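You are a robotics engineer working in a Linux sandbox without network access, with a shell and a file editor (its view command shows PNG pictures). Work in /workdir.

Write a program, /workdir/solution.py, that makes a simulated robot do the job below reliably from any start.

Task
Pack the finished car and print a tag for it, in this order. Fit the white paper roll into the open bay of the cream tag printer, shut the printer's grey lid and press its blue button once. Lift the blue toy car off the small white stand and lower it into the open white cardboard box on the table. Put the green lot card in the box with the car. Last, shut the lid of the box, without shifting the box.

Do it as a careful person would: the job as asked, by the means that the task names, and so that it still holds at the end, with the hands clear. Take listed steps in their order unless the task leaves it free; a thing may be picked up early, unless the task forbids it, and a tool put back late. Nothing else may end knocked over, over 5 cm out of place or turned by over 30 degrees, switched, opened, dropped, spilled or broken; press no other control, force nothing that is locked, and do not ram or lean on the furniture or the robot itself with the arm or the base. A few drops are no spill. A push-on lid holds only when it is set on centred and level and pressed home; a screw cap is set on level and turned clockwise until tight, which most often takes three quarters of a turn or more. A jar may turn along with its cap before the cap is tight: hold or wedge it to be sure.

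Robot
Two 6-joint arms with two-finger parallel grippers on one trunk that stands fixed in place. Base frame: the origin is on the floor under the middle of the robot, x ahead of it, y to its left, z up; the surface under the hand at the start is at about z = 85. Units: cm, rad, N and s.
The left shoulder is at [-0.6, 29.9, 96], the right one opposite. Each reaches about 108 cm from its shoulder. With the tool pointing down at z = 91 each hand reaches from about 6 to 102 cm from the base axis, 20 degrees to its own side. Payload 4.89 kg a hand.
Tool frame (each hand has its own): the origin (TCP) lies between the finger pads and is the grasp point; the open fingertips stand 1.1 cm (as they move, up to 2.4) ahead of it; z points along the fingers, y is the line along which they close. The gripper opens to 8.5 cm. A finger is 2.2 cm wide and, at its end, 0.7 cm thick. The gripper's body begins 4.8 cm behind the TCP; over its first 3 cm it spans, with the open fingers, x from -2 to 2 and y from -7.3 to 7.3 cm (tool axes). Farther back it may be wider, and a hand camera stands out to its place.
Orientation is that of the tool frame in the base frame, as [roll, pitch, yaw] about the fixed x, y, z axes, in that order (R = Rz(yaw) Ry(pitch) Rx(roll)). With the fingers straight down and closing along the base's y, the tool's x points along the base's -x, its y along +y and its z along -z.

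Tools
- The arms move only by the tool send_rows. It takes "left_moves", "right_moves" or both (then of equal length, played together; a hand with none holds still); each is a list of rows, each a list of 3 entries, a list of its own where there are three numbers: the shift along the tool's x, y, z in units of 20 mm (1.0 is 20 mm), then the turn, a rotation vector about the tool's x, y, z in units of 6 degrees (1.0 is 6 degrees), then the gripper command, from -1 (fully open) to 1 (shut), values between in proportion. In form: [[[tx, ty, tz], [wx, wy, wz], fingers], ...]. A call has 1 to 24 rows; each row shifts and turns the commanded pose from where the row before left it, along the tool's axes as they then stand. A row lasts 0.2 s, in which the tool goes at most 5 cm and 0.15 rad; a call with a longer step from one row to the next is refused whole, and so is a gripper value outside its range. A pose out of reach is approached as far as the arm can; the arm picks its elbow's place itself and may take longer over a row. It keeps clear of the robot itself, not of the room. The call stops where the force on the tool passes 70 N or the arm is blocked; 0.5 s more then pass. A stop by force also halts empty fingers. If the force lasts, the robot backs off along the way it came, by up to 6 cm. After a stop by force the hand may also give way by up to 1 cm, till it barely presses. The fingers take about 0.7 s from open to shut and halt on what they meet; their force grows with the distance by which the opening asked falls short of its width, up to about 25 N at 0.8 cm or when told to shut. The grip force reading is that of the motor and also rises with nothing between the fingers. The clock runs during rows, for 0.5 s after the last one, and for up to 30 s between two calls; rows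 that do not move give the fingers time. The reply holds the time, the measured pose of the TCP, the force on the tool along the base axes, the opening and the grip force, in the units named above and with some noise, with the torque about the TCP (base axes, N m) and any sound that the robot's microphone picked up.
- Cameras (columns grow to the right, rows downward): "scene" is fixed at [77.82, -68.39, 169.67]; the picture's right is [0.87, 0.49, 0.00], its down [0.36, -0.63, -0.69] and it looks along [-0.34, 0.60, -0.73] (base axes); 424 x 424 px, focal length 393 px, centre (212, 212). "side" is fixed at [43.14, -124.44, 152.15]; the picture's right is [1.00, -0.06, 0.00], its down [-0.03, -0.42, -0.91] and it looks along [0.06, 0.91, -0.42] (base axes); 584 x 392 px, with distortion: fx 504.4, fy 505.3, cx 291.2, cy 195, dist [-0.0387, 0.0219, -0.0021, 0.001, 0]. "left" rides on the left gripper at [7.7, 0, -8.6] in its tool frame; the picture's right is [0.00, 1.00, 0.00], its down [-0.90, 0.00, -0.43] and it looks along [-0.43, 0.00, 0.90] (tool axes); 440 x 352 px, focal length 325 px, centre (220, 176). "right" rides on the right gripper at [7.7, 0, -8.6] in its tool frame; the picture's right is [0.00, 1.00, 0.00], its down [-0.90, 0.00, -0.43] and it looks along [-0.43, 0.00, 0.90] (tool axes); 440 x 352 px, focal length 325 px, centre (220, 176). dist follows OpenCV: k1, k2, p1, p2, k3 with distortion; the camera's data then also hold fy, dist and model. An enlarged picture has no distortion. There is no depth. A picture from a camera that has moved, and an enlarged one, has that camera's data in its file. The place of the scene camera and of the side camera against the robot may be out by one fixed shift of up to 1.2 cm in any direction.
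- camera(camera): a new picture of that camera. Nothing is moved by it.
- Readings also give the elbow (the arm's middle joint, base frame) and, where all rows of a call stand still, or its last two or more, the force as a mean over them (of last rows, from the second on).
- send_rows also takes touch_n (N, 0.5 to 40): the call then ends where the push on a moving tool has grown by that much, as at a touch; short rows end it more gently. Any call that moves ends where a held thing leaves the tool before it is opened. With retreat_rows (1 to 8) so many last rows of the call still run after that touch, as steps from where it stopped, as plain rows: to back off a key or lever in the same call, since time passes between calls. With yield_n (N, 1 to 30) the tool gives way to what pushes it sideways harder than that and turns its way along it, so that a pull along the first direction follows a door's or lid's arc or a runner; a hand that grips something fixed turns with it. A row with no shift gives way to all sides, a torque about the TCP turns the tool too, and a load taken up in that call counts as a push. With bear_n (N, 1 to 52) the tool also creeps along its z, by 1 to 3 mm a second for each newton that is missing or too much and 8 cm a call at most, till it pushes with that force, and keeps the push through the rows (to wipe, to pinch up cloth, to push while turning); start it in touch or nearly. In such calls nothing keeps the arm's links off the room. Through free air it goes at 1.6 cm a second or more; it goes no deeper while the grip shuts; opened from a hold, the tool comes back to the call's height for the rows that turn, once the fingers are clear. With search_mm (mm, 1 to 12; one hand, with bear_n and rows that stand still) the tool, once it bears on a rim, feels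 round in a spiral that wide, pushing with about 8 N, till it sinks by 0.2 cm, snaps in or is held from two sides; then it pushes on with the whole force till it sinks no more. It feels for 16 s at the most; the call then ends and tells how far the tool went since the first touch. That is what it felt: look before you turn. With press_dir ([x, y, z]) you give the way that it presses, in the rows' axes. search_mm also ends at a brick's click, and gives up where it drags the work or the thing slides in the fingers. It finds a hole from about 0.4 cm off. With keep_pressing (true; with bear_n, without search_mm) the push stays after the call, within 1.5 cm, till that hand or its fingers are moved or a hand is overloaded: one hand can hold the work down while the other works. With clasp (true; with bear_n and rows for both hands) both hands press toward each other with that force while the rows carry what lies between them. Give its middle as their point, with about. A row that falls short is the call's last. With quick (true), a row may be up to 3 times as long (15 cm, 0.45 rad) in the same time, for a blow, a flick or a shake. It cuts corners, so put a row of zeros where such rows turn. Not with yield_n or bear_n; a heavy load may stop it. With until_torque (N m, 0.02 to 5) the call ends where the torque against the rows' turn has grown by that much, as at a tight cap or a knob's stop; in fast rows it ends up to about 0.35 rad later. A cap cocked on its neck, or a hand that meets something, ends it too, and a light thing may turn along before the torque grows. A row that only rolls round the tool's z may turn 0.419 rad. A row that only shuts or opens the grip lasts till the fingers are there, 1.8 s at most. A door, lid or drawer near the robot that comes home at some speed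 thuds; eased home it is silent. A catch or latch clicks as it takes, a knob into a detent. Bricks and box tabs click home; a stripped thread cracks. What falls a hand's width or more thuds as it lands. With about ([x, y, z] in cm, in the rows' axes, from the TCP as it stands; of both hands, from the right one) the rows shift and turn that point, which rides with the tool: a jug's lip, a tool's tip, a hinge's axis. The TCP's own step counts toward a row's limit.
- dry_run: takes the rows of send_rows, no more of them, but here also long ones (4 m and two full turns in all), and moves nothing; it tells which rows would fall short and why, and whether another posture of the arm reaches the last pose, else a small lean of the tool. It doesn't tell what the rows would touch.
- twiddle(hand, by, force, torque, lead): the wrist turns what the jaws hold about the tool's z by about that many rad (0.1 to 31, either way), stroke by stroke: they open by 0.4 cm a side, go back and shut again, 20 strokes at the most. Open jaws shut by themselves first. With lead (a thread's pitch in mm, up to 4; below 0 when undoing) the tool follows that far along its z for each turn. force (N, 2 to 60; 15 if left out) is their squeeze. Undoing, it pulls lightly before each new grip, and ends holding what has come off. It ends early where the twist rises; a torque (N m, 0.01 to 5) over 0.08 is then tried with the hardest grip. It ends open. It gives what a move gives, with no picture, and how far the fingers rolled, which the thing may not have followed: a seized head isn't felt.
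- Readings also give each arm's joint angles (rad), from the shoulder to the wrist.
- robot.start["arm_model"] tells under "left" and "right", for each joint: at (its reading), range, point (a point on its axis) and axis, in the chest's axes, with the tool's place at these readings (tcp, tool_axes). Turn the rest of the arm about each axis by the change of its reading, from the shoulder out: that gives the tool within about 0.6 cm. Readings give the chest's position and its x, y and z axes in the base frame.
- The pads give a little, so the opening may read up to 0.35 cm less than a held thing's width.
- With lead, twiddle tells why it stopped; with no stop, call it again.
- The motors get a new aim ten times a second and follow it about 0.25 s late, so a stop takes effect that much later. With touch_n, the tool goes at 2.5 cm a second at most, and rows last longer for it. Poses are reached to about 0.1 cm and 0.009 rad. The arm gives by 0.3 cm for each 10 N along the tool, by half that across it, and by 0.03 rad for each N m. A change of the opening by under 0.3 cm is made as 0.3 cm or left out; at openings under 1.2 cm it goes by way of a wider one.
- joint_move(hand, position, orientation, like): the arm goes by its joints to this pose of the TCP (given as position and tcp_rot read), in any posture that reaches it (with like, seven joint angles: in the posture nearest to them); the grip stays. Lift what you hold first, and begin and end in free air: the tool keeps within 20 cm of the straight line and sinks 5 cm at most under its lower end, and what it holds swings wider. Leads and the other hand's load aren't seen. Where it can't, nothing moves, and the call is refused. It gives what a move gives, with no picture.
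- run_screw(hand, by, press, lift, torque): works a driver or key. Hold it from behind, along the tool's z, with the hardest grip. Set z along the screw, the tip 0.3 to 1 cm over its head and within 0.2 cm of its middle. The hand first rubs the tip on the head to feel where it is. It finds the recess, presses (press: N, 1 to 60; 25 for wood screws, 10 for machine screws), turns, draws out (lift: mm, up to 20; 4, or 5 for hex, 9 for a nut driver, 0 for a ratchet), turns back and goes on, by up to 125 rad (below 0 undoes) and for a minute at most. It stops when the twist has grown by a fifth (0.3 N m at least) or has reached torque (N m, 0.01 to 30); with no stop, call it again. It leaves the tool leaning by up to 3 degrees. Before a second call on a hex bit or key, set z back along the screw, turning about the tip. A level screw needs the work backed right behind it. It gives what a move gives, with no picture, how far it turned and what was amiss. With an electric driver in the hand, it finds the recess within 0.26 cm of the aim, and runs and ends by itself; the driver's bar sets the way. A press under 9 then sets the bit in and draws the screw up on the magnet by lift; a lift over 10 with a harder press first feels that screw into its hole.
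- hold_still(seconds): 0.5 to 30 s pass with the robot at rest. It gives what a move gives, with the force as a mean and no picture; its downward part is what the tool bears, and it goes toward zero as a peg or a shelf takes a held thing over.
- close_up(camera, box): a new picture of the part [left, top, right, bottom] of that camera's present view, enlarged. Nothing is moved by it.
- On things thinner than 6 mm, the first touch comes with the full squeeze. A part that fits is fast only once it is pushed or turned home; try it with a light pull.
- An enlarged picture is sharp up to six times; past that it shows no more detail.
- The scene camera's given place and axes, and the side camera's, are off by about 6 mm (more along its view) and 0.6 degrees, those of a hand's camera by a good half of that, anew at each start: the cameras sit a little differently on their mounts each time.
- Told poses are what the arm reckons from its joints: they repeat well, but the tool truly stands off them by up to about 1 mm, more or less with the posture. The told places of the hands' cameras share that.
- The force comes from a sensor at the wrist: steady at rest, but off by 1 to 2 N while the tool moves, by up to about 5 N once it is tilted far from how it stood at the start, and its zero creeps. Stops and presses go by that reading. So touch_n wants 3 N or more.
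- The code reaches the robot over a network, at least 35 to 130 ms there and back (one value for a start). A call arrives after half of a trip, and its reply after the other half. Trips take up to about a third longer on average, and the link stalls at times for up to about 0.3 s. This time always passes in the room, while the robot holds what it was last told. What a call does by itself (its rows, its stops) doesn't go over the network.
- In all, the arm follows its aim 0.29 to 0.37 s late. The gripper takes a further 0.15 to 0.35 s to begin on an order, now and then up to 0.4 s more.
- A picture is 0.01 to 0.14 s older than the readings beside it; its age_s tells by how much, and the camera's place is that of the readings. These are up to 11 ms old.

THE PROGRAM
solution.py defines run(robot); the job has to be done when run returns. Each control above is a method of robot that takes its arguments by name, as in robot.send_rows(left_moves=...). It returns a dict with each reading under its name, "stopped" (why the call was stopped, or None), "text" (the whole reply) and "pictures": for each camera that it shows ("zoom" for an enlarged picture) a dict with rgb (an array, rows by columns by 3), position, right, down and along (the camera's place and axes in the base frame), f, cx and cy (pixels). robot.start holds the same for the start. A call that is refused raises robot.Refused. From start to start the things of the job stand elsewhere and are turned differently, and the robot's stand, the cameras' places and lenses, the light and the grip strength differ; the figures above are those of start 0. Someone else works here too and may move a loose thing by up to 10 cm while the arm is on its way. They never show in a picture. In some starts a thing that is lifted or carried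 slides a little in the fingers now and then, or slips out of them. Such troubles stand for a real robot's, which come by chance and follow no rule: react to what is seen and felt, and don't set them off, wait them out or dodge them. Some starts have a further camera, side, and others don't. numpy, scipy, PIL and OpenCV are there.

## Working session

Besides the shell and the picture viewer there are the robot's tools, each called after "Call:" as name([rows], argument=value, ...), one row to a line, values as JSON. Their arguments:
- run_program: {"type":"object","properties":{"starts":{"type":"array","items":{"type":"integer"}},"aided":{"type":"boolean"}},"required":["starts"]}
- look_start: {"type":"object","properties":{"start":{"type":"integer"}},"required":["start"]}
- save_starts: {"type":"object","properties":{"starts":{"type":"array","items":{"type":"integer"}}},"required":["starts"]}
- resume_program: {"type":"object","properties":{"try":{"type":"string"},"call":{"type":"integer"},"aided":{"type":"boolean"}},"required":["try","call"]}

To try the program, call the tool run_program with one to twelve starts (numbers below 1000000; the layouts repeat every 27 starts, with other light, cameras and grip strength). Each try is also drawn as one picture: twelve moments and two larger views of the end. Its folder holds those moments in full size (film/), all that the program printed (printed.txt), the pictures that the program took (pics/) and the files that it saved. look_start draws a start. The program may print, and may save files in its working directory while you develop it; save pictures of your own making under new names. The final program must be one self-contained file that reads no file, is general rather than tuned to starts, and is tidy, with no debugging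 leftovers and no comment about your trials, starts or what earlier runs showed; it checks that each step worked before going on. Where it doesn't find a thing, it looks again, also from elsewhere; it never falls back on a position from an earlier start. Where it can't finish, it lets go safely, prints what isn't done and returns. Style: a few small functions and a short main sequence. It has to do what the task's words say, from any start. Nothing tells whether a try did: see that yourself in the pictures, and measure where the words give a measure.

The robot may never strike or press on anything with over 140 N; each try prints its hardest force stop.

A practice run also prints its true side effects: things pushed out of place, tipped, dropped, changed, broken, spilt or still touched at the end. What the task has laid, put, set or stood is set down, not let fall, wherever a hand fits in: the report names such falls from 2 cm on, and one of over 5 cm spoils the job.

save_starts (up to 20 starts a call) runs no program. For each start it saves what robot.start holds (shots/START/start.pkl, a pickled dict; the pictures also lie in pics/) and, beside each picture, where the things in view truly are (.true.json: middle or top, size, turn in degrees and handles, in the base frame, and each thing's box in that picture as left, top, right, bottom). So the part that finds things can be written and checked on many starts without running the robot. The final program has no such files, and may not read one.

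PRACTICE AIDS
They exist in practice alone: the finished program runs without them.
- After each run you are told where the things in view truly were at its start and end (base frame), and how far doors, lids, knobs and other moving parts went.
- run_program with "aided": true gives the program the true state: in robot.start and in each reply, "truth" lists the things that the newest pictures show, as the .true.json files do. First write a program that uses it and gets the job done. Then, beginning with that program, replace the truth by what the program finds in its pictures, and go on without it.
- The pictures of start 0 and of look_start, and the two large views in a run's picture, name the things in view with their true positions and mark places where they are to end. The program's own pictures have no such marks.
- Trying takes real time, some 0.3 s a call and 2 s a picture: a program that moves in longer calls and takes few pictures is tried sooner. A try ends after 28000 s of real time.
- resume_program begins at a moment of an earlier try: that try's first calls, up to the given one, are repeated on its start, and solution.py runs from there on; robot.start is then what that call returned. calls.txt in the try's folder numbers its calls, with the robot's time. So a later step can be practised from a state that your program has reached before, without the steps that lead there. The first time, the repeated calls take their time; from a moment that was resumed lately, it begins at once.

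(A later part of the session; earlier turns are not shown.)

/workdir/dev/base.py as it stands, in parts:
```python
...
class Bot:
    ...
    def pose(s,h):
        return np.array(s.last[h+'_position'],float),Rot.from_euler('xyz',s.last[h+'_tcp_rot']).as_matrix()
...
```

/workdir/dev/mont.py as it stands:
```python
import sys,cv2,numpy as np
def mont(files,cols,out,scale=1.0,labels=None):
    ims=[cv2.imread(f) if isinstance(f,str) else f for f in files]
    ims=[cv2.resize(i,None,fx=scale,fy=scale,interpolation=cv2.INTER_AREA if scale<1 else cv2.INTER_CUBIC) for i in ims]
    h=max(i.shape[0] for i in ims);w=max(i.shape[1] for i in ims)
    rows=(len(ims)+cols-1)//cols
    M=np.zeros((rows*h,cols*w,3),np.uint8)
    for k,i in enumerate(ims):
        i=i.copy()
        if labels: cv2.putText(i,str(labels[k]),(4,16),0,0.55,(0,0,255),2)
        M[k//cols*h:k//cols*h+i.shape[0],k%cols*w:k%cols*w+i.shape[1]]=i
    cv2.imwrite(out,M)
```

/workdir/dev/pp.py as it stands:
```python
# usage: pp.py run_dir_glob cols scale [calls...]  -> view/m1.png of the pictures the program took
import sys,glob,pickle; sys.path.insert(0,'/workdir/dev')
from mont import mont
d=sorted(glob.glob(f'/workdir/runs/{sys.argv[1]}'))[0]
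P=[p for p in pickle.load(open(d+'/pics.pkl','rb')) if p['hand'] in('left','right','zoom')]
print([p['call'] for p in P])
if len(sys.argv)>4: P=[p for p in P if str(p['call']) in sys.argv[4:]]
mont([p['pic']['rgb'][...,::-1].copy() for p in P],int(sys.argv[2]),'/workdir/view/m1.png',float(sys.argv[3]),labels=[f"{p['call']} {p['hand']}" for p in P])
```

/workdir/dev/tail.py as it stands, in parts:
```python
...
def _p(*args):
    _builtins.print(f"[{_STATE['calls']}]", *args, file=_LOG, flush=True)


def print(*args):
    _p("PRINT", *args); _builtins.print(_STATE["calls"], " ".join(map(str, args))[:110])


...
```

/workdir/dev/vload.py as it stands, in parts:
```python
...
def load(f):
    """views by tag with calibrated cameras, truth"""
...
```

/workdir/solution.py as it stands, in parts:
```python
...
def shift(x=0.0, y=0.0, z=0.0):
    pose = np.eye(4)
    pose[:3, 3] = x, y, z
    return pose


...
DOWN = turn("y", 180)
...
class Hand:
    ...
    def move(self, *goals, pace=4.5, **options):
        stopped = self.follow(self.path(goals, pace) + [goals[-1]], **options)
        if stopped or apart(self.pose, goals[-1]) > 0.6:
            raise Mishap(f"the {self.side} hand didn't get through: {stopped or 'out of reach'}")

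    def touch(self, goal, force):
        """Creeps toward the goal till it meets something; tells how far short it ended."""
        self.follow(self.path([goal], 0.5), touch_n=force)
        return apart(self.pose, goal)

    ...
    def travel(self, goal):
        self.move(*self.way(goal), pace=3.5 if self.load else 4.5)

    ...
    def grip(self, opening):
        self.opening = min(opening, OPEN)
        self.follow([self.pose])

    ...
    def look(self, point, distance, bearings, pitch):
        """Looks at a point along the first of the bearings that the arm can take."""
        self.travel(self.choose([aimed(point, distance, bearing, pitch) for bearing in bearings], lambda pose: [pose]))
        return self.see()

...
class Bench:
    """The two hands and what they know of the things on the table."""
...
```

Call:
run_program(starts=[29,32,36,39,26,37,31,22], aided=true)

```text
start 29: the program ran to its end; ended at 423 s after 187 calls; force stops 0; side effects: none; picture: runs/025_start29/film.png
truly, at the start (base frame, cm): tag roll middle [45.8, -23.6, 88.0], turned -66.0 degrees; printer roll bay top [89.4, -30.5, 86.4], turned -90.0 degrees; printer lid middle [94.1, -30.5, 98.4], turned to 80.0 degrees (shut 0.0, open 105.0); print button middle [82.5, -33.9, 93.5], slid to -0.0 (shut 0.0, open 0.3); toy car middle [63.7, 29.2, 91.5], turned -35.0 degrees; toy box middle [41.8, -1.9, 89.3], turned 177.0 degrees; lot card middle [43.9, -42.0, 91.7], turned -90.0 degrees; box lid middle [41.5, -8.5, 99.8], turned to 100.0 degrees (shut 0.0, open 150.0); direction switch middle [66.5, -16.5, 103.9], slid to -0.5 (shut -0.5, open 0.5); cordless screwdriver middle [68.5, -16.5, 97.5], turned -90.0 degrees; front right wheel middle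 [57.9, 27.3, 89.7], turned to 0.0 degrees (shut 0.0, open 360.0); car roof middle [61.0, 11.4, 85.3], turned -80.0 degrees; tape measure middle [44.0, -42.0, 88.3], turned -90.0 degrees; start button middle [66.9, 1.5, 88.7], slid to -0.0 (shut 0.0, open 0.3); front left wheel middle [63.9, 23.1, 89.7], turned to 0.0 degrees (shut 0.0, open 360.0)
truly, at the end (base frame, cm): tag roll middle [89.6, -30.3, 89.2], turned 0.0 degrees; printer lid middle [90.1, -30.5, 93.9], turned to -0.0 degrees (shut 0.0, open 105.0); print button middle [82.5, -33.9, 93.5], slid to -0.0 (shut 0.0, open 0.3); toy car middle [41.5, -0.8, 88.9], turned -92.0 degrees; toy box middle [41.8, -1.3, 89.3], turned 178.0 degrees; lot card middle [41.4, -5.0, 88.9], turned -2.0 degrees; box lid middle [41.9, -0.8, 93.6], turned to -0.0 degrees (shut 0.0, open 150.0); tape measure middle [44.0, -42.0, 88.3], turned -90.0 degrees; bench scale tare button middle [59.9, -59.0, 86.9], slid to -0.0 (shut 0.0, open 0.2); bench scale middle [68.5, -53.5, 85.9], turned -90.0 degrees; car roof middle [48.2, 86.1, 93.3], turned -90.0 degrees
truly, parts that move: printer lid turns from 0 (shut) to 105 (open) degrees: 80 at the start, -0 to 80 on the way, -0 at the end; print button slides from 0 (shut) to 3 (open) mm: -0 at the start, -0 to 2.4 on the way, -0 at the end; box lid turns from 0 (shut) to 150 (open) degrees: 100 at the start, -0 to 100.6 on the way, -0 at the end; direction switch slides from -5 (shut) to 5 (open) mm: -5 at the start, -5 to -5 on the way, -5 at the end; front right wheel turns from 0 (shut) to 360 (open) degrees: 0 at the start, -0.1 to 9.2 on the way, 9.2 at the end; start button slides from 0 (shut) to 3 (open) mm: -0 at the start, -0 to -0 on the way, -0 at the end;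 front left wheel turns from 0 (shut) to 360 (open) degrees: 0 at the start, -2 to 0.4 on the way, 0.4 at the end; rear left wheel turns from 0 (shut) to 360 (open) degrees: 0 at the start, -2 to 0.3 on the way, 0.3 at the end
187 All done.

start 32: the program ran to its end; ended at 409 s after 186 calls; force stops 0; side effects: none; picture: runs/025_start32/film.png
truly, at the start (base frame, cm): tag roll middle [49.1, -25.5, 88.0], turned -140.0 degrees; printer roll bay top [89.4, -25.5, 86.4], turned -90.0 degrees; printer lid middle [94.1, -25.5, 98.4], turned to 80.0 degrees (shut 0.0, open 105.0); print button middle [82.5, -28.9, 93.5], slid to -0.0 (shut 0.0, open 0.3); toy car middle [63.7, 34.2, 91.5], turned -35.0 degrees; toy box middle [46.9, -5.5, 89.3], turned -87.0 degrees; lot card middle [44.0, -37.0, 91.7], turned -90.0 degrees; box lid middle [53.5, -5.2, 99.8], turned to 100.0 degrees (shut 0.0, open 150.0); tape measure middle [44.0, -37.0, 88.3], turned -90.0 degrees; direction switch middle [66.6, -11.5, 103.9], slid to -0.5 (shut -0.5, open 0.5); spare wheel middle [60.7, -25.3, 86.0], turned -47.0 degrees; cordless screwdriver middle [68.5, -11.5, 97.5], turned -90.0 degrees; parts tray middle [62.5, -24.5, 86.8], turned -88.0 degrees; spare wheel middle [60.8, -21.5, 86.0], turned -82.0 degrees; spare wheel middle [64.1, -27.2, 86.0], turned -71.0 degrees; spare wheel middle [64.3, -23.1, 86.0], turned -58.0 degrees
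truly, at the end (base frame, cm): tag roll middle [89.2, -25.6, 89.2], turned -179.0 degrees; printer lid middle [90.1, -25.5, 93.9], turned to -0.0 degrees (shut 0.0, open 105.0); print button middle [82.5, -28.9, 93.5], slid to -0.0 (shut 0.0, open 0.3); toy car middle [46.5, -5.4, 88.9], turned -178.0 degrees; toy box middle [46.8, -5.5, 89.3], turned -87.0 degrees; lot card middle [50.7, -5.3, 89.0], turned -87.0 degrees; box lid middle [46.2, -5.5, 93.6], turned to -0.0 degrees (shut 0.0, open 150.0); tape measure middle [44.0, -37.0, 88.3], turned -90.0 degrees; bench scale tare button middle [59.9, -54.0, 86.9], slid to -0.0 (shut 0.0, open 0.2); bench scale middle [68.5, -48.5, 85.9], turned -90.0 degrees
truly, parts that move: printer lid turns from 0 (shut) to 105 (open) degrees: 80 at the start, -0 to 80 on the way, -0 at the end; print button slides from 0 (shut) to 3 (open) mm: -0 at the start, -0 to 2.3 on the way, -0 at the end; box lid turns from 0 (shut) to 150 (open) degrees: 100 at the start, -0 to 100.2 on the way, -0 at the end; direction switch slides from -5 (shut) to 5 (open) mm: -5 at the start, -5 to -5 on the way, -5 at the end; bench scale tare button slides from 0 (shut) to 2 (open) mm: -0 at the start, -0 to -0 on the way, -0 at the end; front left wheel turns from 0 (shut) to 360 (open) degrees: 0 at the start, -0.9 to 0.7 on the way, 0.6 at the end; rear right wheel turns from 0 (shut) to 360 (open) degrees: 0 at the start, 0 to 0.1 on the way, 0.1 at the end; front right wheel turns from 0 (shut) to 360 (open) degrees: 0 at the start, 0 to 0.1 on the way, 0.1 at the end
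186 All done.

start 36: the program ran to its end; ended at 402 s after 186 calls; force stops 0; side effects: none; picture: runs/025_start36/film.png
truly, at the start (base frame, cm): tag roll middle [49.7, -21.3, 88.0], turned 158.0 degrees; printer lid middle [94.1, -20.5, 98.4], turned to 80.0 degrees (shut 0.0, open 105.0); print button middle [82.5, -23.9, 93.5], slid to -0.0 (shut 0.0, open 0.3); toy car middle [63.7, 39.2, 91.5], turned -35.0 degrees; toy box middle [46.2, -1.7, 89.3], turned -89.0 degrees; lot card middle [43.9, -32.0, 91.7], turned -90.0 degrees; box lid middle [52.8, -1.6, 99.8], turned to 100.0 degrees (shut 0.0, open 150.0); direction switch middle [66.5, -6.5, 103.9], slid to -0.5 (shut -0.5, open 0.5); start button middle [66.9, 11.5, 88.7], slid to -0.0 (shut 0.0, open 0.3); bonnet screw middle [61.8, 36.5, 92.3], turned -35.0 degrees; car roof middle [61.0, 21.4, 85.3], turned -80.0 degrees; front left wheel middle [63.9, 33.1, 89.7], turned to 0.0 degrees (shut 0.0, open 360.0); cordless screwdriver middle [68.5, -6.5, 97.5], turned -90.0 degrees; stop button middle [66.9, 5.5, 88.7], slid to -0.0 (shut 0.0, open 0.3); front right wheel middle [57.9, 37.3, 89.7], turned to 0.0 degrees (shut 0.0, open 360.0); car roof middle [64.7, 40.6, 94.1], turned -35.0 degrees
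truly, at the end (base frame, cm): tag roll middle [89.2, -20.6, 89.2], turned -178.0 degrees; printer lid middle [90.1, -20.5, 93.9], turned to -0.0 degrees (shut 0.0, open 105.0); print button middle [82.5, -23.9, 93.5], slid to -0.0 (shut 0.0, open 0.3); toy car middle [45.8, -1.7, 88.9], turned -180.0 degrees; toy box middle [46.2, -1.7, 89.3], turned -89.0 degrees; lot card middle [50.0, -1.8, 88.9], turned -90.0 degrees; box lid middle [45.6, -1.7, 93.6], turned to -0.0 degrees (shut 0.0, open 150.0); tape measure middle [44.0, -32.0, 88.3], turned -90.0 degrees; bench scale tare button middle [59.9, -49.0, 86.9], slid to -0.0 (shut 0.0, open 0.2)
truly, parts that move: printer lid turns from 0 (shut) to 105 (open) degrees: 80 at the start, -0 to 80 on the way, -0 at the end; print button slides from 0 (shut) to 3 (open) mm: -0 at the start, -0 to 3 on the way, -0 at the end; box lid turns from 0 (shut) to 150 (open) degrees: 100 at the start, -0 to 100.3 on the way, -0 at the end; direction switch slides from -5 (shut) to 5 (open) mm: -5 at the start, -5 to -5 on the way, -5 at the end; start button slides from 0 (shut) to 3 (open) mm: -0 at the start, -0 to -0 on the way, -0 at the end; front left wheel turns from 0 (shut) to 360 (open) degrees: 0 at the start, 0 to 1.1 on the way, 1.1 at the end; stop button slides from 0 (shut) to 3 (open) mm: -0 at the start, -0 to -0 on the way, -0 at the end; front right wheel turns from 0 (shut) to 360 (open) degrees: 0 at the start, 0 to 0.1 on the way, 0.1 at the end
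186 All done.

start 39: the program ran to its end; ended at 409 s after 185 calls; force stops 0; side effects: none; picture: runs/025_start39/film.png
truly, at the start (base frame, cm): tag roll middle [46.4, -25.5, 88.0], turned -102.0 degrees; printer lid middle [94.1, -30.5, 98.4], turned to 80.0 degrees (shut 0.0, open 105.0); print button middle [82.5, -33.9, 93.5], slid to -0.0 (shut 0.0, open 0.3); toy car middle [63.7, 29.2, 91.5], turned -35.0 degrees; toy box middle [43.0, 2.2, 89.3], turned -65.0 degrees; lot card middle [44.0, -42.0, 91.7], turned -90.0 degrees; box lid middle [49.0, 5.0, 99.8], turned to 100.0 degrees (shut 0.0, open 150.0); direction switch middle [66.6, -16.5, 103.9], slid to -0.5 (shut -0.5, open 0.5); tape measure middle [44.0, -42.0, 88.3], turned -90.0 degrees; cordless screwdriver middle [68.5, -16.5, 97.5], turned -90.0 degrees; spare wheel middle [60.7, -30.3, 86.0], turned -47.0 degrees; spare wheel middle [60.8, -26.5, 86.0], turned -82.0 degrees; parts tray middle [62.5, -29.5, 86.8], turned -88.0 degrees; spare wheel middle [64.1, -32.2, 86.0], turned -71.0 degrees
truly, at the end (base frame, cm): tag roll middle [89.8, -30.4, 89.3], turned 0.0 degrees; printer lid middle [90.1, -30.5, 93.9], turned to -0.0 degrees (shut 0.0, open 105.0); print button middle [82.5, -33.9, 93.5], slid to -0.0 (shut 0.0, open 0.3); toy car middle [42.8, 1.9, 88.9], turned -156.0 degrees; toy box middle [43.0, 2.2, 89.3], turned -65.0 degrees; lot card middle [46.7, 3.6, 89.0], turned -65.0 degrees; box lid middle [42.4, 1.9, 93.6], turned to -0.0 degrees (shut 0.0, open 150.0); tape measure middle [44.0, -42.0, 88.3], turned -90.0 degrees; bench scale tare button middle [59.9, -59.0, 86.9], slid to -0.0 (shut 0.0, open 0.2); bench scale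 middle [68.5, -53.5, 85.9], turned -90.0 degrees; car roof middle [48.2, 86.1, 93.3], turned -90.0 degrees
truly, parts that move: printer lid turns from 0 (shut) to 105 (open) degrees: 80 at the start, -0 to 80 on the way, -0 at the end; print button slides from 0 (shut) to 3 (open) mm: -0 at the start, -0 to 2.3 on the way, -0 at the end; box lid turns from 0 (shut) to 150 (open) degrees: 100 at the start, -0 to 100.2 on the way, -0 at the end; direction switch slides from -5 (shut) to 5 (open) mm: -5 at the start, -5 to -5 on the way, -5 at the end; front right wheel turns from 0 (shut) to 360 (open) degrees: 0 at the start, -0.3 to 0 on the way, -0.3 at the end; front left wheel turns from 0 (shut) to 360 (open) degrees: 0 at the start, 0 to 12.4 on the way, 12.4 at the end; rear left wheel turns from 0 (shut) to 360 (open) degrees: 0 at the start, -0.5 to 0 on the way, -0.5 at the end; bench scale tare button slides from 0 (shut) to 2 (open) mm: -0 at the start, -0 to -0 on the way, -0 at the end
185 All done.

start 26: the program ran to its end; ended at 415 s after 187 calls; force stops 0; side effects: none; picture: runs/025_start26/film.png
truly, at the start (base frame, cm): tag roll middle [35.3, -22.8, 88.0], turned -6.0 degrees; printer lid middle [89.1, -25.5, 98.4], turned to 80.0 degrees (shut 0.0, open 105.0); print button middle [77.5, -28.9, 93.5], slid to -0.0 (shut 0.0, open 0.3); toy car middle [58.7, 34.2, 91.5], turned -35.0 degrees; toy box middle [35.9, -3.3, 89.3], turned 111.0 degrees; lot card middle [39.0, -37.0, 91.7], turned -90.0 degrees; box lid middle [29.8, -5.7, 99.8], turned to 100.0 degrees (shut 0.0, open 150.0); direction switch middle [61.6, -11.5, 103.9], slid to -0.5 (shut -0.5, open 0.5); cordless screwdriver middle [63.5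, -11.5, 97.5], turned -90.0 degrees; tape measure middle [39.0, -37.0, 88.3], turned -90.0 degrees; spare wheel middle [55.7, -25.3, 86.0], turned -47.0 degrees; parts tray middle [57.5, -24.5, 86.8], turned -88.0 degrees; spare wheel middle [55.8, -21.5, 86.0], turned -82.0 degrees; spare wheel middle [59.1, -27.2, 86.0], turned -71.0 degrees; spare wheel middle [59.3, -23.1, 86.0], turned -58.0 degrees; spare screw middle [53.0, -10.6, 85.8], turned -130.0 degrees
truly, at the end (base frame, cm): tag roll middle [84.4, -25.4, 89.2], turned -1.0 degrees; printer lid middle [85.1, -25.5, 93.9], turned to -0.0 degrees (shut 0.0, open 105.0); print button middle [77.5, -28.9, 93.5], slid to -0.0 (shut 0.0, open 0.3); toy car middle [36.6, -3.0, 88.9], turned -158.0 degrees; toy box middle [36.1, -3.2, 89.3], turned 112.0 degrees; lot card middle [32.7, -4.7, 88.9], turned -68.0 degrees; box lid middle [36.6, -3.0, 93.6], turned to -0.0 degrees (shut 0.0, open 150.0); tape measure middle [39.0, -37.0, 88.3], turned -90.0 degrees; bench scale tare button middle [54.9, -54.0, 86.9], slid to -0.0 (shut 0.0, open 0.2); bench scale middle [63.5, -48.5, 85.9], turned -90.0 degrees
truly, parts that move: printer lid turns from 0 (shut) to 105 (open) degrees: 80 at the start, -0 to 80 on the way, -0 at the end; print button slides from 0 (shut) to 3 (open) mm: -0 at the start, -0 to 2.4 on the way, -0 at the end; box lid turns from 0 (shut) to 150 (open) degrees: 100 at the start, -0 to 100.8 on the way, -0 at the end; direction switch slides from -5 (shut) to 5 (open) mm: -5 at the start, -5 to -5 on the way, -5 at the end; rear right wheel turns from 0 (shut) to 360 (open) degrees: 0 at the start, -3.1 to 0 on the way, -3.1 at the end; front right wheel turns from 0 (shut) to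 360 (open) degrees: 0 at the start, -0.7 to 1.4 on the way, 1.4 at the end; rear left wheel turns from 0 (shut) to 360 (open) degrees: 0 at the start, -0.3 to 0 on the way, -0.3 at the end; front left wheel turns from 0 (shut) to 360 (open) degrees: 0 at the start, -0.1 to 0 on the way, -0.1 at the end
187 All done.

start 37: the program ran to its end; ended at 415 s after 187 calls; force stops 0; side effects: none; picture: runs/025_start37/film.png
truly, at the start (base frame, cm): tag roll middle [41.0, -30.2, 88.0], turned -112.0 degrees; printer lid middle [94.1, -30.5, 98.4], turned to 80.0 degrees (shut 0.0, open 105.0); print button middle [82.5, -33.9, 93.5], slid to -0.0 (shut 0.0, open 0.3); toy car middle [63.7, 29.2, 91.5], turned -35.0 degrees; toy box middle [41.4, 2.6, 89.3], turned 1.0 degrees; lot card middle [43.9, -42.0, 91.7], turned -90.0 degrees; box lid middle [41.3, 9.2, 99.8], turned to 100.0 degrees (shut 0.0, open 150.0); cordless screwdriver middle [68.5, -16.5, 97.5], turned -90.0 degrees; tape measure middle [44.0, -42.0, 88.3], turned -90.0 degrees; spare wheel middle [60.7, -30.3, 86.0], turned -47.0 degrees; spare wheel middle [60.8, -26.5, 86.0], turned -82.0 degrees; parts tray middle [62.5, -29.5, 86.8], turned -88.0 degrees; spare wheel middle [64.1, -32.2, 86.0], turned -71.0 degrees; spare wheel middle [64.3, -28.1, 86.0], turned -58.0 degrees; spare screw middle [58.0, -15.6, 85.8], turned -130.0 degrees; parts tray middle [58.2, -15.0, 86.2], turned -92.0 degrees
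truly, at the end (base frame, cm): tag roll middle [89.1, -30.5, 89.3], turned 179.0 degrees; printer lid middle [90.1, -30.5, 93.9], turned to -0.0 degrees (shut 0.0, open 105.0); print button middle [82.5, -33.9, 93.5], slid to -0.0 (shut 0.0, open 0.3); toy car middle [41.1, 1.8, 88.9], turned -91.0 degrees; toy box middle [41.4, 2.4, 89.3], turned 0.0 degrees; lot card middle [41.4, 6.1, 88.9], turned 0.0 degrees; box lid middle [41.4, 1.8, 93.6], turned to -0.0 degrees (shut 0.0, open 150.0); tape measure middle [44.0, -42.0, 88.3], turned -90.0 degrees; bench scale tare button middle [59.9, -59.0, 86.9], slid to -0.0 (shut 0.0, open 0.2); bench scale middle [68.5, -53.5, 85.9], turned -90.0 degrees; car roof middle [48.2, 86.1, 93.3], turned -90.0 degrees
truly, parts that move: printer lid turns from 0 (shut) to 105 (open) degrees: 80 at the start, -0 to 80 on the way, -0 at the end; print button slides from 0 (shut) to 3 (open) mm: -0 at the start, -0 to 2.4 on the way, -0 at the end; box lid turns from 0 (shut) to 150 (open) degrees: 100 at the start, -0 to 100.9 on the way, -0 at the end; rear right wheel turns from 0 (shut) to 360 (open) degrees: 0 at the start, -0.1 to 0 on the way, 0 at the end; front right wheel turns from 0 (shut) to 360 (open) degrees: 0 at the start, 0 to 0.3 on the way, 0.3 at the end; direction switch slides from -5 (shut) to 5 (open) mm: -5 at the start, -5 to -5 on the way, -5 at the end; bench scale tare button slides from 0 (shut) to 2 (open) mm: -0 at the start, -0 to -0 on the way, -0 at the end; lamp switch turns from -12 (shut) to 12 (open) degrees: -12 at the start, -12 to -12 on the way, -12 at the end
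187 All done.

start 31: the program ran to its end; ended at 508 s after 247 calls; force stops 0; side effects: none; picture: runs/025_start31/film.png
truly, at the start (base frame, cm): tag roll middle [46.9, -21.1, 88.0], turned 140.0 degrees; printer lid middle [89.1, -25.5, 98.4], turned to 80.0 degrees (shut 0.0, open 105.0); print button middle [77.5, -28.9, 93.5], slid to -0.0 (shut 0.0, open 0.3); toy car middle [58.7, 34.2, 91.5], turned -35.0 degrees; toy box middle [48.0, 3.7, 89.3], turned 171.0 degrees; lot card middle [38.9, -37.0, 91.7], turned -90.0 degrees; box lid middle [46.9, -2.8, 99.8], turned to 100.0 degrees (shut 0.0, open 150.0); direction switch middle [61.5, -11.5, 103.9], slid to -0.5 (shut -0.5, open 0.5); cordless screwdriver middle [63.5, -11.5, 97.5], turned -90.0 degrees; bonnet screw middle [56.8, 31.5, 92.3], turned -35.0 degrees; front left wheel middle [58.9, 28.1, 89.7], turned to 0.0 degrees (shut 0.0, open 360.0); front right wheel middle [52.9, 32.3, 89.7], turned to 0.0 degrees (shut 0.0, open 360.0); car roof middle [59.7, 35.6, 94.1], turned -35.0 degrees; tape measure middle [39.0, -37.0, 88.3], turned -90.0 degrees; start button middle [61.9, 6.5, 88.7], slid to -0.0 (shut 0.0, open 0.3); car roof middle [56.0, 16.4, 85.3], turned -80.0 degrees
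truly, at the end (base frame, cm): tag roll middle [84.1, -25.6, 89.3], turned 178.0 degrees; printer lid middle [85.1, -25.5, 93.9], turned to -0.0 degrees (shut 0.0, open 105.0); print button middle [77.5, -28.9, 93.5], slid to -0.0 (shut 0.0, open 0.3); toy car middle [48.1, 4.3, 88.9], turned -99.0 degrees; toy box middle [48.0, 3.8, 89.3], turned 171.0 degrees; lot card middle [47.3, 0.2, 88.9], turned -9.0 degrees; box lid middle [48.1, 4.4, 93.6], turned to -0.0 degrees (shut 0.0, open 150.0); tape measure middle [39.0, -37.0, 88.3], turned -90.0 degrees; bench scale tare button middle [54.9, -54.0, 86.9], slid to -0.0 (shut 0.0, open 0.2); bench scale middle [63.5, -48.5, 85.9], turned -90.0 degrees
truly, parts that move: printer lid turns from 0 (shut) to 105 (open) degrees: 80 at the start, -0 to 80 on the way, -0 at the end; print button slides from 0 (shut) to 3 (open) mm: -0 at the start, -0 to 2.4 on the way, -0 at the end; box lid turns from 0 (shut) to 150 (open) degrees: 100 at the start, -0 to 100.5 on the way, -0 at the end; direction switch slides from -5 (shut) to 5 (open) mm: -5 at the start, -5 to -5 on the way, -5 at the end; front left wheel turns from 0 (shut) to 360 (open) degrees: 0 at the start, 0 to 0.4 on the way, 0.4 at the end; front right wheel turns from 0 (shut) to 360 (open) degrees: 0 at the start, 0 to 14.9 on the way, 14.9 at the end; start button slides from 0 (shut) to 3 (open) mm: -0 at the start, -0 to -0 on the way, -0 at the end; rear left wheel turns from 0 (shut) to 360 (open) degrees: 0 at the start, 0 to 0.4 on the way, 0.4 at the end
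37 Trouble: the left hand has no way to get there
247 All done.

start 22: the program ran to its end; ended at 730 s after 378 calls; force stops 0; side effects: none; picture: runs/025_start22/film.png
truly, at the start (base frame, cm): tag roll middle [35.9, -18.5, 88.0], turned 50.0 degrees; printer lid middle [89.1, -30.5, 98.4], turned to 80.0 degrees (shut 0.0, open 105.0); print button middle [77.5, -33.9, 93.5], slid to -0.0 (shut 0.0, open 0.3); toy car middle [58.7, 29.2, 91.5], turned -35.0 degrees; toy box middle [38.1, 2.2, 89.3], turned 10.0 degrees; lot card middle [39.0, -42.0, 91.7], turned -90.0 degrees; box lid middle [36.9, 8.7, 99.8], turned to 100.0 degrees (shut 0.0, open 150.0); direction switch middle [61.6, -16.5, 103.9], slid to -0.5 (shut -0.5, open 0.5); tape measure middle [39.0, -42.0, 88.3], turned -90.0 degrees; cordless screwdriver middle [63.5, -16.5, 97.5], turned -90.0 degrees; spare wheel middle [55.7, -30.3, 86.0], turned -47.0 degrees; parts tray middle [57.5, -29.5, 86.8], turned -88.0 degrees; spare wheel middle [55.8, -26.5, 86.0], turned -82.0 degrees; spare wheel middle [59.1, -32.2, 86.0], turned -71.0 degrees; spare wheel middle [59.3, -28.1, 86.0], turned -58.0 degrees; front right wheel middle [52.9, 27.3, 89.7], turned to 0.0 degrees (shut 0.0, open 360.0)
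truly, at the end (base frame, cm): tag roll middle [84.2, -30.5, 89.2], turned -179.0 degrees; printer lid middle [85.1, -30.5, 93.9], turned to -0.0 degrees (shut 0.0, open 105.0); print button middle [77.5, -33.9, 93.5], slid to -0.0 (shut 0.0, open 0.3); toy car middle [38.0, 1.4, 88.9], turned -80.0 degrees; toy box middle [38.2, 1.9, 89.3], turned 10.0 degrees; lot card middle [42.5, 47.9, 85.0], turned 10.0 degrees; box lid middle [37.1, 8.5, 99.8], turned to 100.8 degrees (shut 0.0, open 150.0); tape measure middle [39.0, -42.0, 88.3], turned -90.0 degrees; bench scale tare button middle [54.9, -59.0, 86.9], slid to -0.0 (shut 0.0, open 0.2); bench scale middle [63.5, -53.5, 85.9], turned -90.0 degrees; spare wheel middle [55.7, -30.3, 86.0], turned -47.0 degrees; direction switch middle [61.6, -16.5, 103.9], slid to -0.5 (shut -0.5, open 0.5); spare wheel middle [59.1, -32.2, 86.0], turned -71.0 degrees; car roof middle [43.2, 86.1, 93.3], turned -90.0 degrees; rear left wheel middle [47.2, 82.4, 89.4], turned to 0.1 degrees (shut 0.0, open 360.0)
truly, parts that move: printer lid turns from 0 (shut) to 105 (open) degrees: 80 at the start, -0 to 80 on the way, -0 at the end; print button slides from 0 (shut) to 3 (open) mm: -0 at the start, -0 to 2.4 on the way, -0 at the end; box lid turns from 0 (shut) to 150 (open) degrees: 100 at the start, 100 to 100.8 on the way, 100.8 at the end; direction switch slides from -5 (shut) to 5 (open) mm: -5 at the start, -5 to -5 on the way, -5 at the end; front right wheel turns from 0 (shut) to 360 (open) degrees: 0 at the start, -0.1 to 0.1 on the way, 0.1 at the end; rear left wheel turns from 0 (shut) to 360 (open) degrees: 0 at the start, -3.3 to 0.2 on the way, 0.1 at the end; rear left wheel turns from 0 (shut) to 360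 (open) degrees: 0 at the start, 0 to 0 on the way, 0 at the end; rear left wheel turns from 0 (shut) to 360 (open) degrees: 0.1 at the start, 0.1 to 0.1 on the way, 0.1 at the end
30 Trouble: the roll slipped out of the fingers
69 Trouble: the roll slipped out of the fingers
106 Trouble: the roll slipped out of the fingers
258 Trouble: the card slipped out of the fingers
296 Trouble: the right hand has no way to get there
315 Trouble: the right hand has no way to get there
334 Trouble: the right hand has no way to get there
353 Trouble: the right hand has no way to get there
372 Trouble: the right hand has no way to get there
378 Not done: put the card in the box; shut the box
```

```bash
cd /workdir && grep -v "find\|check\|room\|DRY" runs/025_start22/log.txt | sed -n 1,200p | cut -c1-170 | grep -n "" | sed -n 1,90p
```

```text
1:[2] == load_roll t 0.0 cpu 0.5
2:[30] t=50.2 SEAT tag roll left [ 0.17  0.93 19.7 ] z 88.0 tilt 0 w 0.44 
3:[30] t=50.2 send_rows stopped=stopped in row 8 (left hand): the held thing left the tool [] w=0.44,8.51
4:[30] PRINT Trouble: the roll slipped out of the fingers
5:[31] t=51.8 TRUTH tag roll [35.1, -18.1, 88.0] by 0.9 yaw 63.0 tilt 0 now None
6:[41] share pale 0.0
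7:[69] t=121.6 SEAT tag roll left [-0.11 -2.14 26.97] z 88.0 tilt 0 w 0.05 
8:[69] t=121.6 send_rows stopped=stopped in row 12 (left hand): the held thing left the tool ['heard: thud'] w=0.05,8.51
9:[69] PRINT Trouble: the roll slipped out of the fingers
10:[70] t=127.1 TRUTH tag roll [36.8, -19.9, 88.0] by 2.5 yaw 58.0 tilt 0 now None
11:[78] share pale 0.0
12:[106] t=185.1 SEAT tag roll left [ 0.03  1.78 20.51] z 88.0 tilt 0 w 3.31 
13:[106] t=185.1 send_rows stopped=stopped in row 8 (left hand): the held thing left the tool [] w=3.31,8.51
14:[106] PRINT Trouble: the roll slipped out of the fingers
15:[107] t=186.6 TRUTH tag roll [35.6, -18.7, 88.0] by 1.7 yaw 60.0 tilt 0 now None
16:[117] share pale 0.0
17:[145] t=262.6 SEAT tag roll left [ 0.06 -0.11  2.36] z 113.2 tilt 39 w 5.59 
18:[149] reseat roll q 0.51 by [ 0.16  0.   -0.15] pivot -0.5 middle err [0.02 0.1  0.03] tilt 44 true 45
19:[153] t=278.6 SEAT tag roll right [-0.04  0.04  2.74] z 98.1 tilt 45 w 6.0 
20:[160] t=298.6 send_rows stopped=stopped in row 16 (right hand): TOUCH [] w=8.51,6.0
21:[160] touch short 1.07
22:[162] t=301.0 TRUTH tag roll [84.3, -30.5, 89.2] by 50.1 yaw -179.0 tilt 90 now None
23:[166] share pale 1.0
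24:[166] == shut_printer t 306.1 cpu 14.2
25:[170] t=320.0 TRUTH printer lid [85.2, -30.5, 94.8] by 5.3 yaw None tilt None now 11.6
26:[171] t=322.0 TRUTH printer lid [85.1, -30.5, 93.9] by 0.9 yaw None tilt None now -0.0
27:[171] t=322.0 send_rows stopped=stopped in row 7 (right hand): TOUCH ['heard: click'] w=8.51,0.0
28:[171] touch short 0.94
29:[175] share pale 0.0
30:[175] == print_tag t 328.0 cpu 14.4
31:[178] t=335.2 send_rows stopped=stopped in row 9 (right hand): TOUCH ['heard: click'] w=8.51,0.0
32:[178] touch short 0.44
33:[182] share pale 0.714
34:[182] == pack_car t 340.5 cpu 14.6
35:[191] BOXMEAN2 lid 100.0 true 100.0 box q 0.00 at [37.05  7.61 93.7 ] 10 err [-0.1  -0.09 -0.  ] -0.1
36:[199] t=380.5 SEAT toy car left [1.04 0.01 3.36] z 112.6 tilt 0 w 5.63 
37:[206] reseat car q 0.42 by [-0.38  0.    0.22] pivot -0.3 middle err [-0.12  0.07  0.09] tilt 10 true 10
38:[209] lower_into_box (other 0.57) box q 0.57 at [37.25  7.82 93.7 ] 9 err [ 0.13  0.08 -0.  ] -0.5
39:[211] lower_into_box (other 0.25) box q 0.52 at [37.26  7.86 93.7 ] 10 err [ 0.15  0.12 -0.  ] -0.1
40:[214] t=403.1 send_rows stopped=stopped in row 7 (left hand): TOUCH [] w=5.63,8.51
41:[214] touch short 1.12
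42:[215] t=404.4 TRUTH toy car [38.0, 1.4, 88.9] by 34.8 yaw -80.0 tilt 0 now None
43:[215] t=404.4 TRUTH toy box [38.2, 1.9, 89.3] by 0.3 yaw 10.0 tilt 0 now None
44:[221] BOXMEAN1 lid 100.0 true 100.8 box q 0.00 at [37.14  7.46 93.7 ] 9 err [-0.07  0.06 -0.  ] -0.5
45:[221] == pack_card t 419.3 cpu 16.1
46:[230] BOXMEAN2 lid 100.0 true 100.8 box q 0.00 at [37.17  7.42 93.7 ] 9 err [-0.05  0.02 -0.  ] -0.6
47:[244] t=473.6 TRUTH lot card [38.5, -41.9, 92.3] by 0.8 yaw -90.0 tilt 21 now None
48:[245] t=476.1 SEAT lot card right [ 0.18 -0.02  4.76] z 102.3 tilt 21 w 0.05 
49:[253] t=503.0 SEAT lot card left [0.14 0.12 4.69] z 126.0 tilt 0 w 0.05 
50:[258] t=524.1 SEAT lot card left [ 1.71  1.09 36.99] z 85.0 tilt 180 w 0.0 SLID
51:[258] t=524.1 send_rows stopped=stopped in row 15 (left hand): the held thing left the tool ['heard: thud'] w=0.0,8.51
52:[258] PRINT Trouble: the card slipped out of the fingers
53:[259] t=526.1 TRUTH lot card [42.5, 47.9, 85.0] by 90.2 yaw 10.0 tilt 180 now None
54:[268] BOXMEAN1 lid 100.0 true 100.8 box q 0.00 at [37.16  7.47 93.7 ] 9 err [-0.06  0.06 -0.  ] -0.5
55:[268] share green 0.0
56:[277] BOXMEAN2 lid 100.0 true 100.8 box q 0.00 at [37.17  7.42 93.7 ] 9 err [-0.05  0.01 -0.  ] -0.6
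57:[296] PRINT Trouble: the right hand has no way to get there
58:[310] BOXMEAN2 lid 100.0 true 100.8 box q 0.00 at [37.18  7.42 93.7 ] 9 err [-0.04  0.01 -0.  ] -0.5
59:[315] PRINT Trouble: the right hand has no way to get there
60:[329] BOXMEAN2 lid 100.0 true 100.8 box q 0.00 at [37.16  7.41 93.7 ] 9 err [-0.06  0.01 -0.  ] -0.6
61:[334] PRINT Trouble: the right hand has no way to get there
62:[348] BOXMEAN2 lid 101.0 true 100.8 box q 0.00 at [37.17  7.38 93.7 ] 10 err [-0.07 -0.03 -0.  ] -0.5
63:[353] PRINT Trouble: the right hand has no way to get there
64:[367] BOXMEAN2 lid 101.0 true 100.8 box q 0.00 at [37.19  7.26 93.7 ] 10 err [-0.07 -0.14 -0.  ] -0.5
65:[372] PRINT Trouble: the right hand has no way to get there
66:[378] PRINT Not done: put the card in the box; shut the box
67:[378] end t 730.1
```

```bash
cd /workdir && sed -n 1,45p runs/025_start31/log.txt | cut -c1-260
```

```text
[2] == load_roll t 0.0 cpu 0.5
[16] find roll q 0.80 at [ 47.12 -21.18  90.83] 0 err [ 0.22 -0.08 -0.17] 0.0
[16] find lying q 0.50 at [ 75.2  -27.41  99.01] -0 err [-25.74 -13.36  11.01] 39.7
[16] find printer q 0.71 at [ 77.61 -28.99  94.14] -0 err [ 0.11 -0.09  0.24] -0.0
[16] find car q 0.76 at [59.77 35.4  95.02] 54 err [-0.27 -0.19  0.82] -0.6
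[16] find card q 0.65 at [ 39.19 -36.9   92.01] 89 err [-0.1   0.29  0.31] -0.8
[16] find box q 0.60 at [47.17 -1.93 93.7 ] 170 err [-0.06  0.09 -0.  ] -0.6
[16] find screwdriver q 0.45 at [ 63.8  -11.22 105.  ] 0 err [0.3  0.28 0.  ] 0.0
[18] check (other 0.77) printer q 0.77 at [ 77.59 -28.98  93.97] -0 err [ 0.09 -0.08  0.07] -0.1
[20] room 13 of 13 6.21
[24] check (other 0.83) roll q 0.83 at [ 46.94 -21.12  90.9 ] 0 err [ 0.04 -0.02 -0.1 ] 0.0
[25] t=41.3 TRUTH tag roll [48.7, -30.7, 88.0] by 9.8 yaw 134.0 tilt 0 now None
[26] check (other 0.55) roll q 0.08 at [ 48.74 -30.69  90.97] 0 err [ 0.04  0.01 -0.03] 0.0
[26] room 11 of 13 3.23
[27] DRY left hand would fall short: row 4, 5 (row 4: joint 3 at its end (1 is at the shoulder); short by 1.3 cm and 0.035 rad; another posture of the arm reaches the last pose)
[28] DRY left hand would fall short: row 6, 7, 8 (row 6: joint 3 at its end (1 is at the shoulder); short by 0.6 cm and 0.017 rad; another posture of the arm reaches the last pose)
[29] DRY left hand would fall short: row 9, 10, 11 (row 9: joint 3 at its end (1 is at the shoulder); short by 0.9 cm and 0.07 rad; another posture of the arm reaches the last pose)
[30] DRY left hand would fall short: row 2, 3 (row 2: joint 3 at its end (1 is at the shoulder); short by 1.3 cm and 0.0 rad; another posture of the arm reaches the last pose)
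[31] DRY left hand would fall short: row 11, 12, 13, 14 (row 11: joint 3 at its end (1 is at the shoulder); short by 0.5 cm and 0.035 rad; another posture of the arm reaches the last pose)
[32] DRY left hand would fall short: row 4, 5 (row 4: joint 3 at its end (1 is at the shoulder); short by 1.3 cm and 0.035 rad; another posture of the arm reaches the last pose)
[33] DRY left hand would fall short: row 14, 15, 16, 17 (row 14: joint 3 at its end (1 is at the shoulder); short by 0.7 cm and 0.07 rad; another posture of the arm reaches the last pose)
[34] DRY left hand would fall short: row 15, 16, 17, 18, 19 (row 15: joint 3 at its end (1 is at the shoulder); short by 0.4 cm and 0.052 rad; another posture of the arm reaches the last pose)
[35] DRY left hand would fall short: row 9, 10, 11 (row 9: joint 3 at its end (1 is at the shoulder); short by 0.6 cm and 0.087 rad; another posture of the arm reaches the last pose)
[36] DRY left hand would fall short: row 6, 7, 8 (row 6: joint 3 at its end (1 is at the shoulder); short by 0.6 cm and 0.017 rad; another posture of the arm reaches the last pose)
[37] DRY left hand would fall short: row 11, 12, 13 (row 11: joint 3 at its end (1 is at the shoulder); short by 0.7 cm and 0.105 rad; another posture of the arm reaches the last pose)
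[37] PRINT Trouble: the left hand has no way to get there
[48] check (other 0.78) printer q 0.78 at [ 77.59 -28.95  94.03] -0 err [ 0.09 -0.05  0.13] -0.1
[50] DRY left hand would fall short: row 6, 7 (row 6: joint 3 at its end (1 is at the shoulder); short by 2.9 cm and 0.0 rad; no clear posture reaches the last pose from here; it does with the tool turned by [-0.524, 0.0, 0.0] rad about the base axes)
[50] room 11 of 13 3.23
[53] check (other 0.85) roll q 0.85 at [ 48.94 -30.78  91.01] 0 err [ 0.24 -0.08  0.01] 0.0
[55] check (other 0.79) roll q 0.79 at [ 48.87 -30.74  91.06] 0 err [ 0.17 -0.04  0.06] 0.0
[57] room 14 of 22 7.06
[59] t=87.4 SEAT tag roll right [ 0.12 -0.01  2.62] z 111.8 tilt 0 w 5.64 
[61] t=93.0 send_rows stopped=stopped in row 11 (right hand): TOUCH [] w=8.52,5.59
[61] touch short 1.55
[62] t=94.5 TRUTH tag roll [40.0, -18.1, 88.0] by 15.3 yaw -166.0 tilt 0 now None
[80] find roll q 0.68 at [ 40.17 -18.18  90.93] 0 err [ 0.17 -0.08 -0.07] 0.0
[80] find lying q 0.27 at [ 40.37 -18.56  86.74] 35 err [-0.25  0.53 -1.26] 21.5
[81] room 13 of 13 6.06
[85] check (other 0.85) roll q 0.85 at [ 40.09 -18.07  90.92] 0 err [ 0.09  0.03 -0.08] 0.0
[87] check (other 0.64) roll q 0.64 at [ 40.02 -18.03  90.99] 0 err [ 0.02  0.07 -0.01] 0.0
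[89] room 36 of 36 5.21
[91] t=152.2 SEAT tag roll left [0.07 0.02 2.52] z 113.1 tilt 39 w 5.81 
[95] reseat roll q 0.63 by [-0.09 -0.   -0.  ] pivot -0.0 middle err [-0.09 -0.01  0.1 ] tilt 45 true 45
[99] t=168.2 SEAT tag roll right [ 0.05 -0.    2.74] z 98.0 tilt 45 w 6.0 
```

```bash
cd /workdir && ls runs/025_start22 runs/025_start22/film && python3 dev/pp.py '025_start22' 3 1.0 >/dev/null; python3 - <<'E'
import pickle
P=[p for p in pickle.load(open('/workdir/runs/025_start22/pics.pkl','rb')) if p['hand'] in('left','right')]
print([(p['call'],p['hand'][0]) for p in P if p['call']>250])
E
```

```text
runs/025_start22:
calls.txt
film
film.png
log.txt
pics
pics.pkl
printed.txt
solution.py

runs/025_start22/film:
00_0s.png
01_27s.png
02_59s.png
03_101s.png
04_128s.png
05_172s.png
06_218s.png
07_277s.png
08_345s.png
09_483s.png
10_603s.png
11_730s.png
[(268, 'l'), (273, 'l'), (277, 'l'), (282, 'l'), (285, 'l'), (289, 'r'), (292, 'r'), (306, 'l'), (310, 'l'), (325, 'l'), (329, 'l'), (344, 'l'), (348, 'l'), (363, 'l'), (367, 'l')]
```

View /workdir/runs/025_start22/film.png

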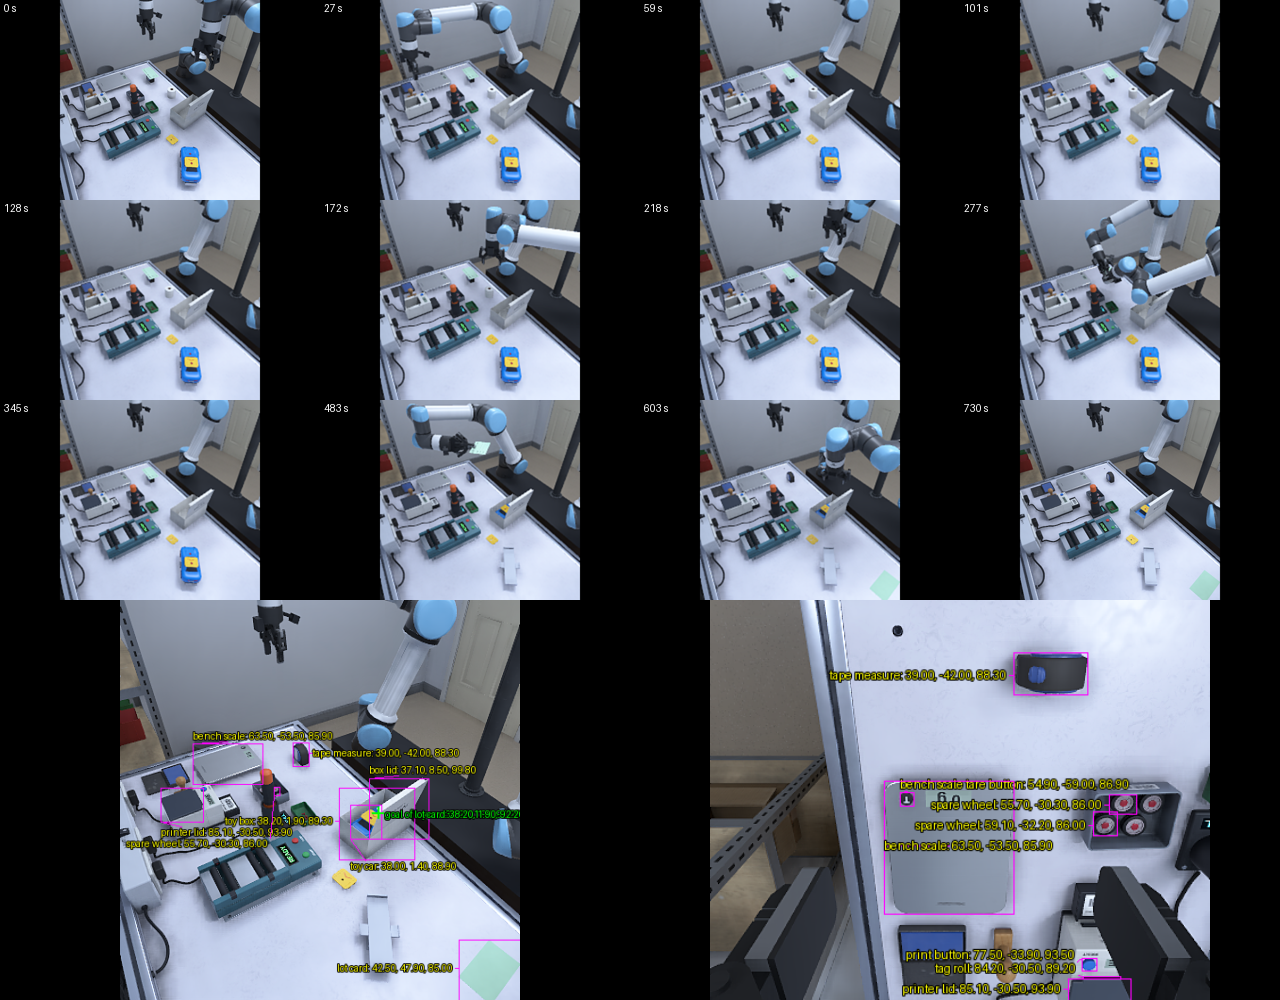

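```bash
cd /workdir && cat > dev/exp_edge.py <<'E'


def _run(robot):
    bench = Bench(robot)
    h = bench.left
    h.look((28, 45, 85), 30, (0,), 0)
    h.look((26, 45, 85), 25, (-90, 90), 60)
    h.look((26, 45, 85), 25, (0,), 45)
    h.grip(0)
    h.travel(shift(34, 45, 92) @ DOWN)
    for x in (34, 30, 28, 27, 26, 25, 24, 23, 22):
        h.move(shift(x, 45, 89) @ DOWN)
        h.touch(shift(x, 45, 85.5) @ DOWN, 3)
        _p("x", x, "tip", h.pose[2, 3] - 2.4)
        h.move(shift(x, 45, 89) @ DOWN)
E
cat src/*.py dev/tail.py dev/exp_edge.py > solution.py; sed -n 255,270p runs/025_start22/calls.txt | cut -c1-150
```

```text
255 510.0 s send_rows
256 515.1 s send_rows
257 520.6 s send_rows
258 524.1 s send_rows
259 526.1 s send_rows
260 528.0 s send_rows
261 529.5 s send_rows
262 530.4 s send_rows
263 531.9 s send_rows
264 532.8 s send_rows
265 534.3 s send_rows
266 534.4 s dry_run
267 539.3 s send_rows
268 539.3 s camera
269 541.0 s send_rows
270 541.0 s dry_run
```

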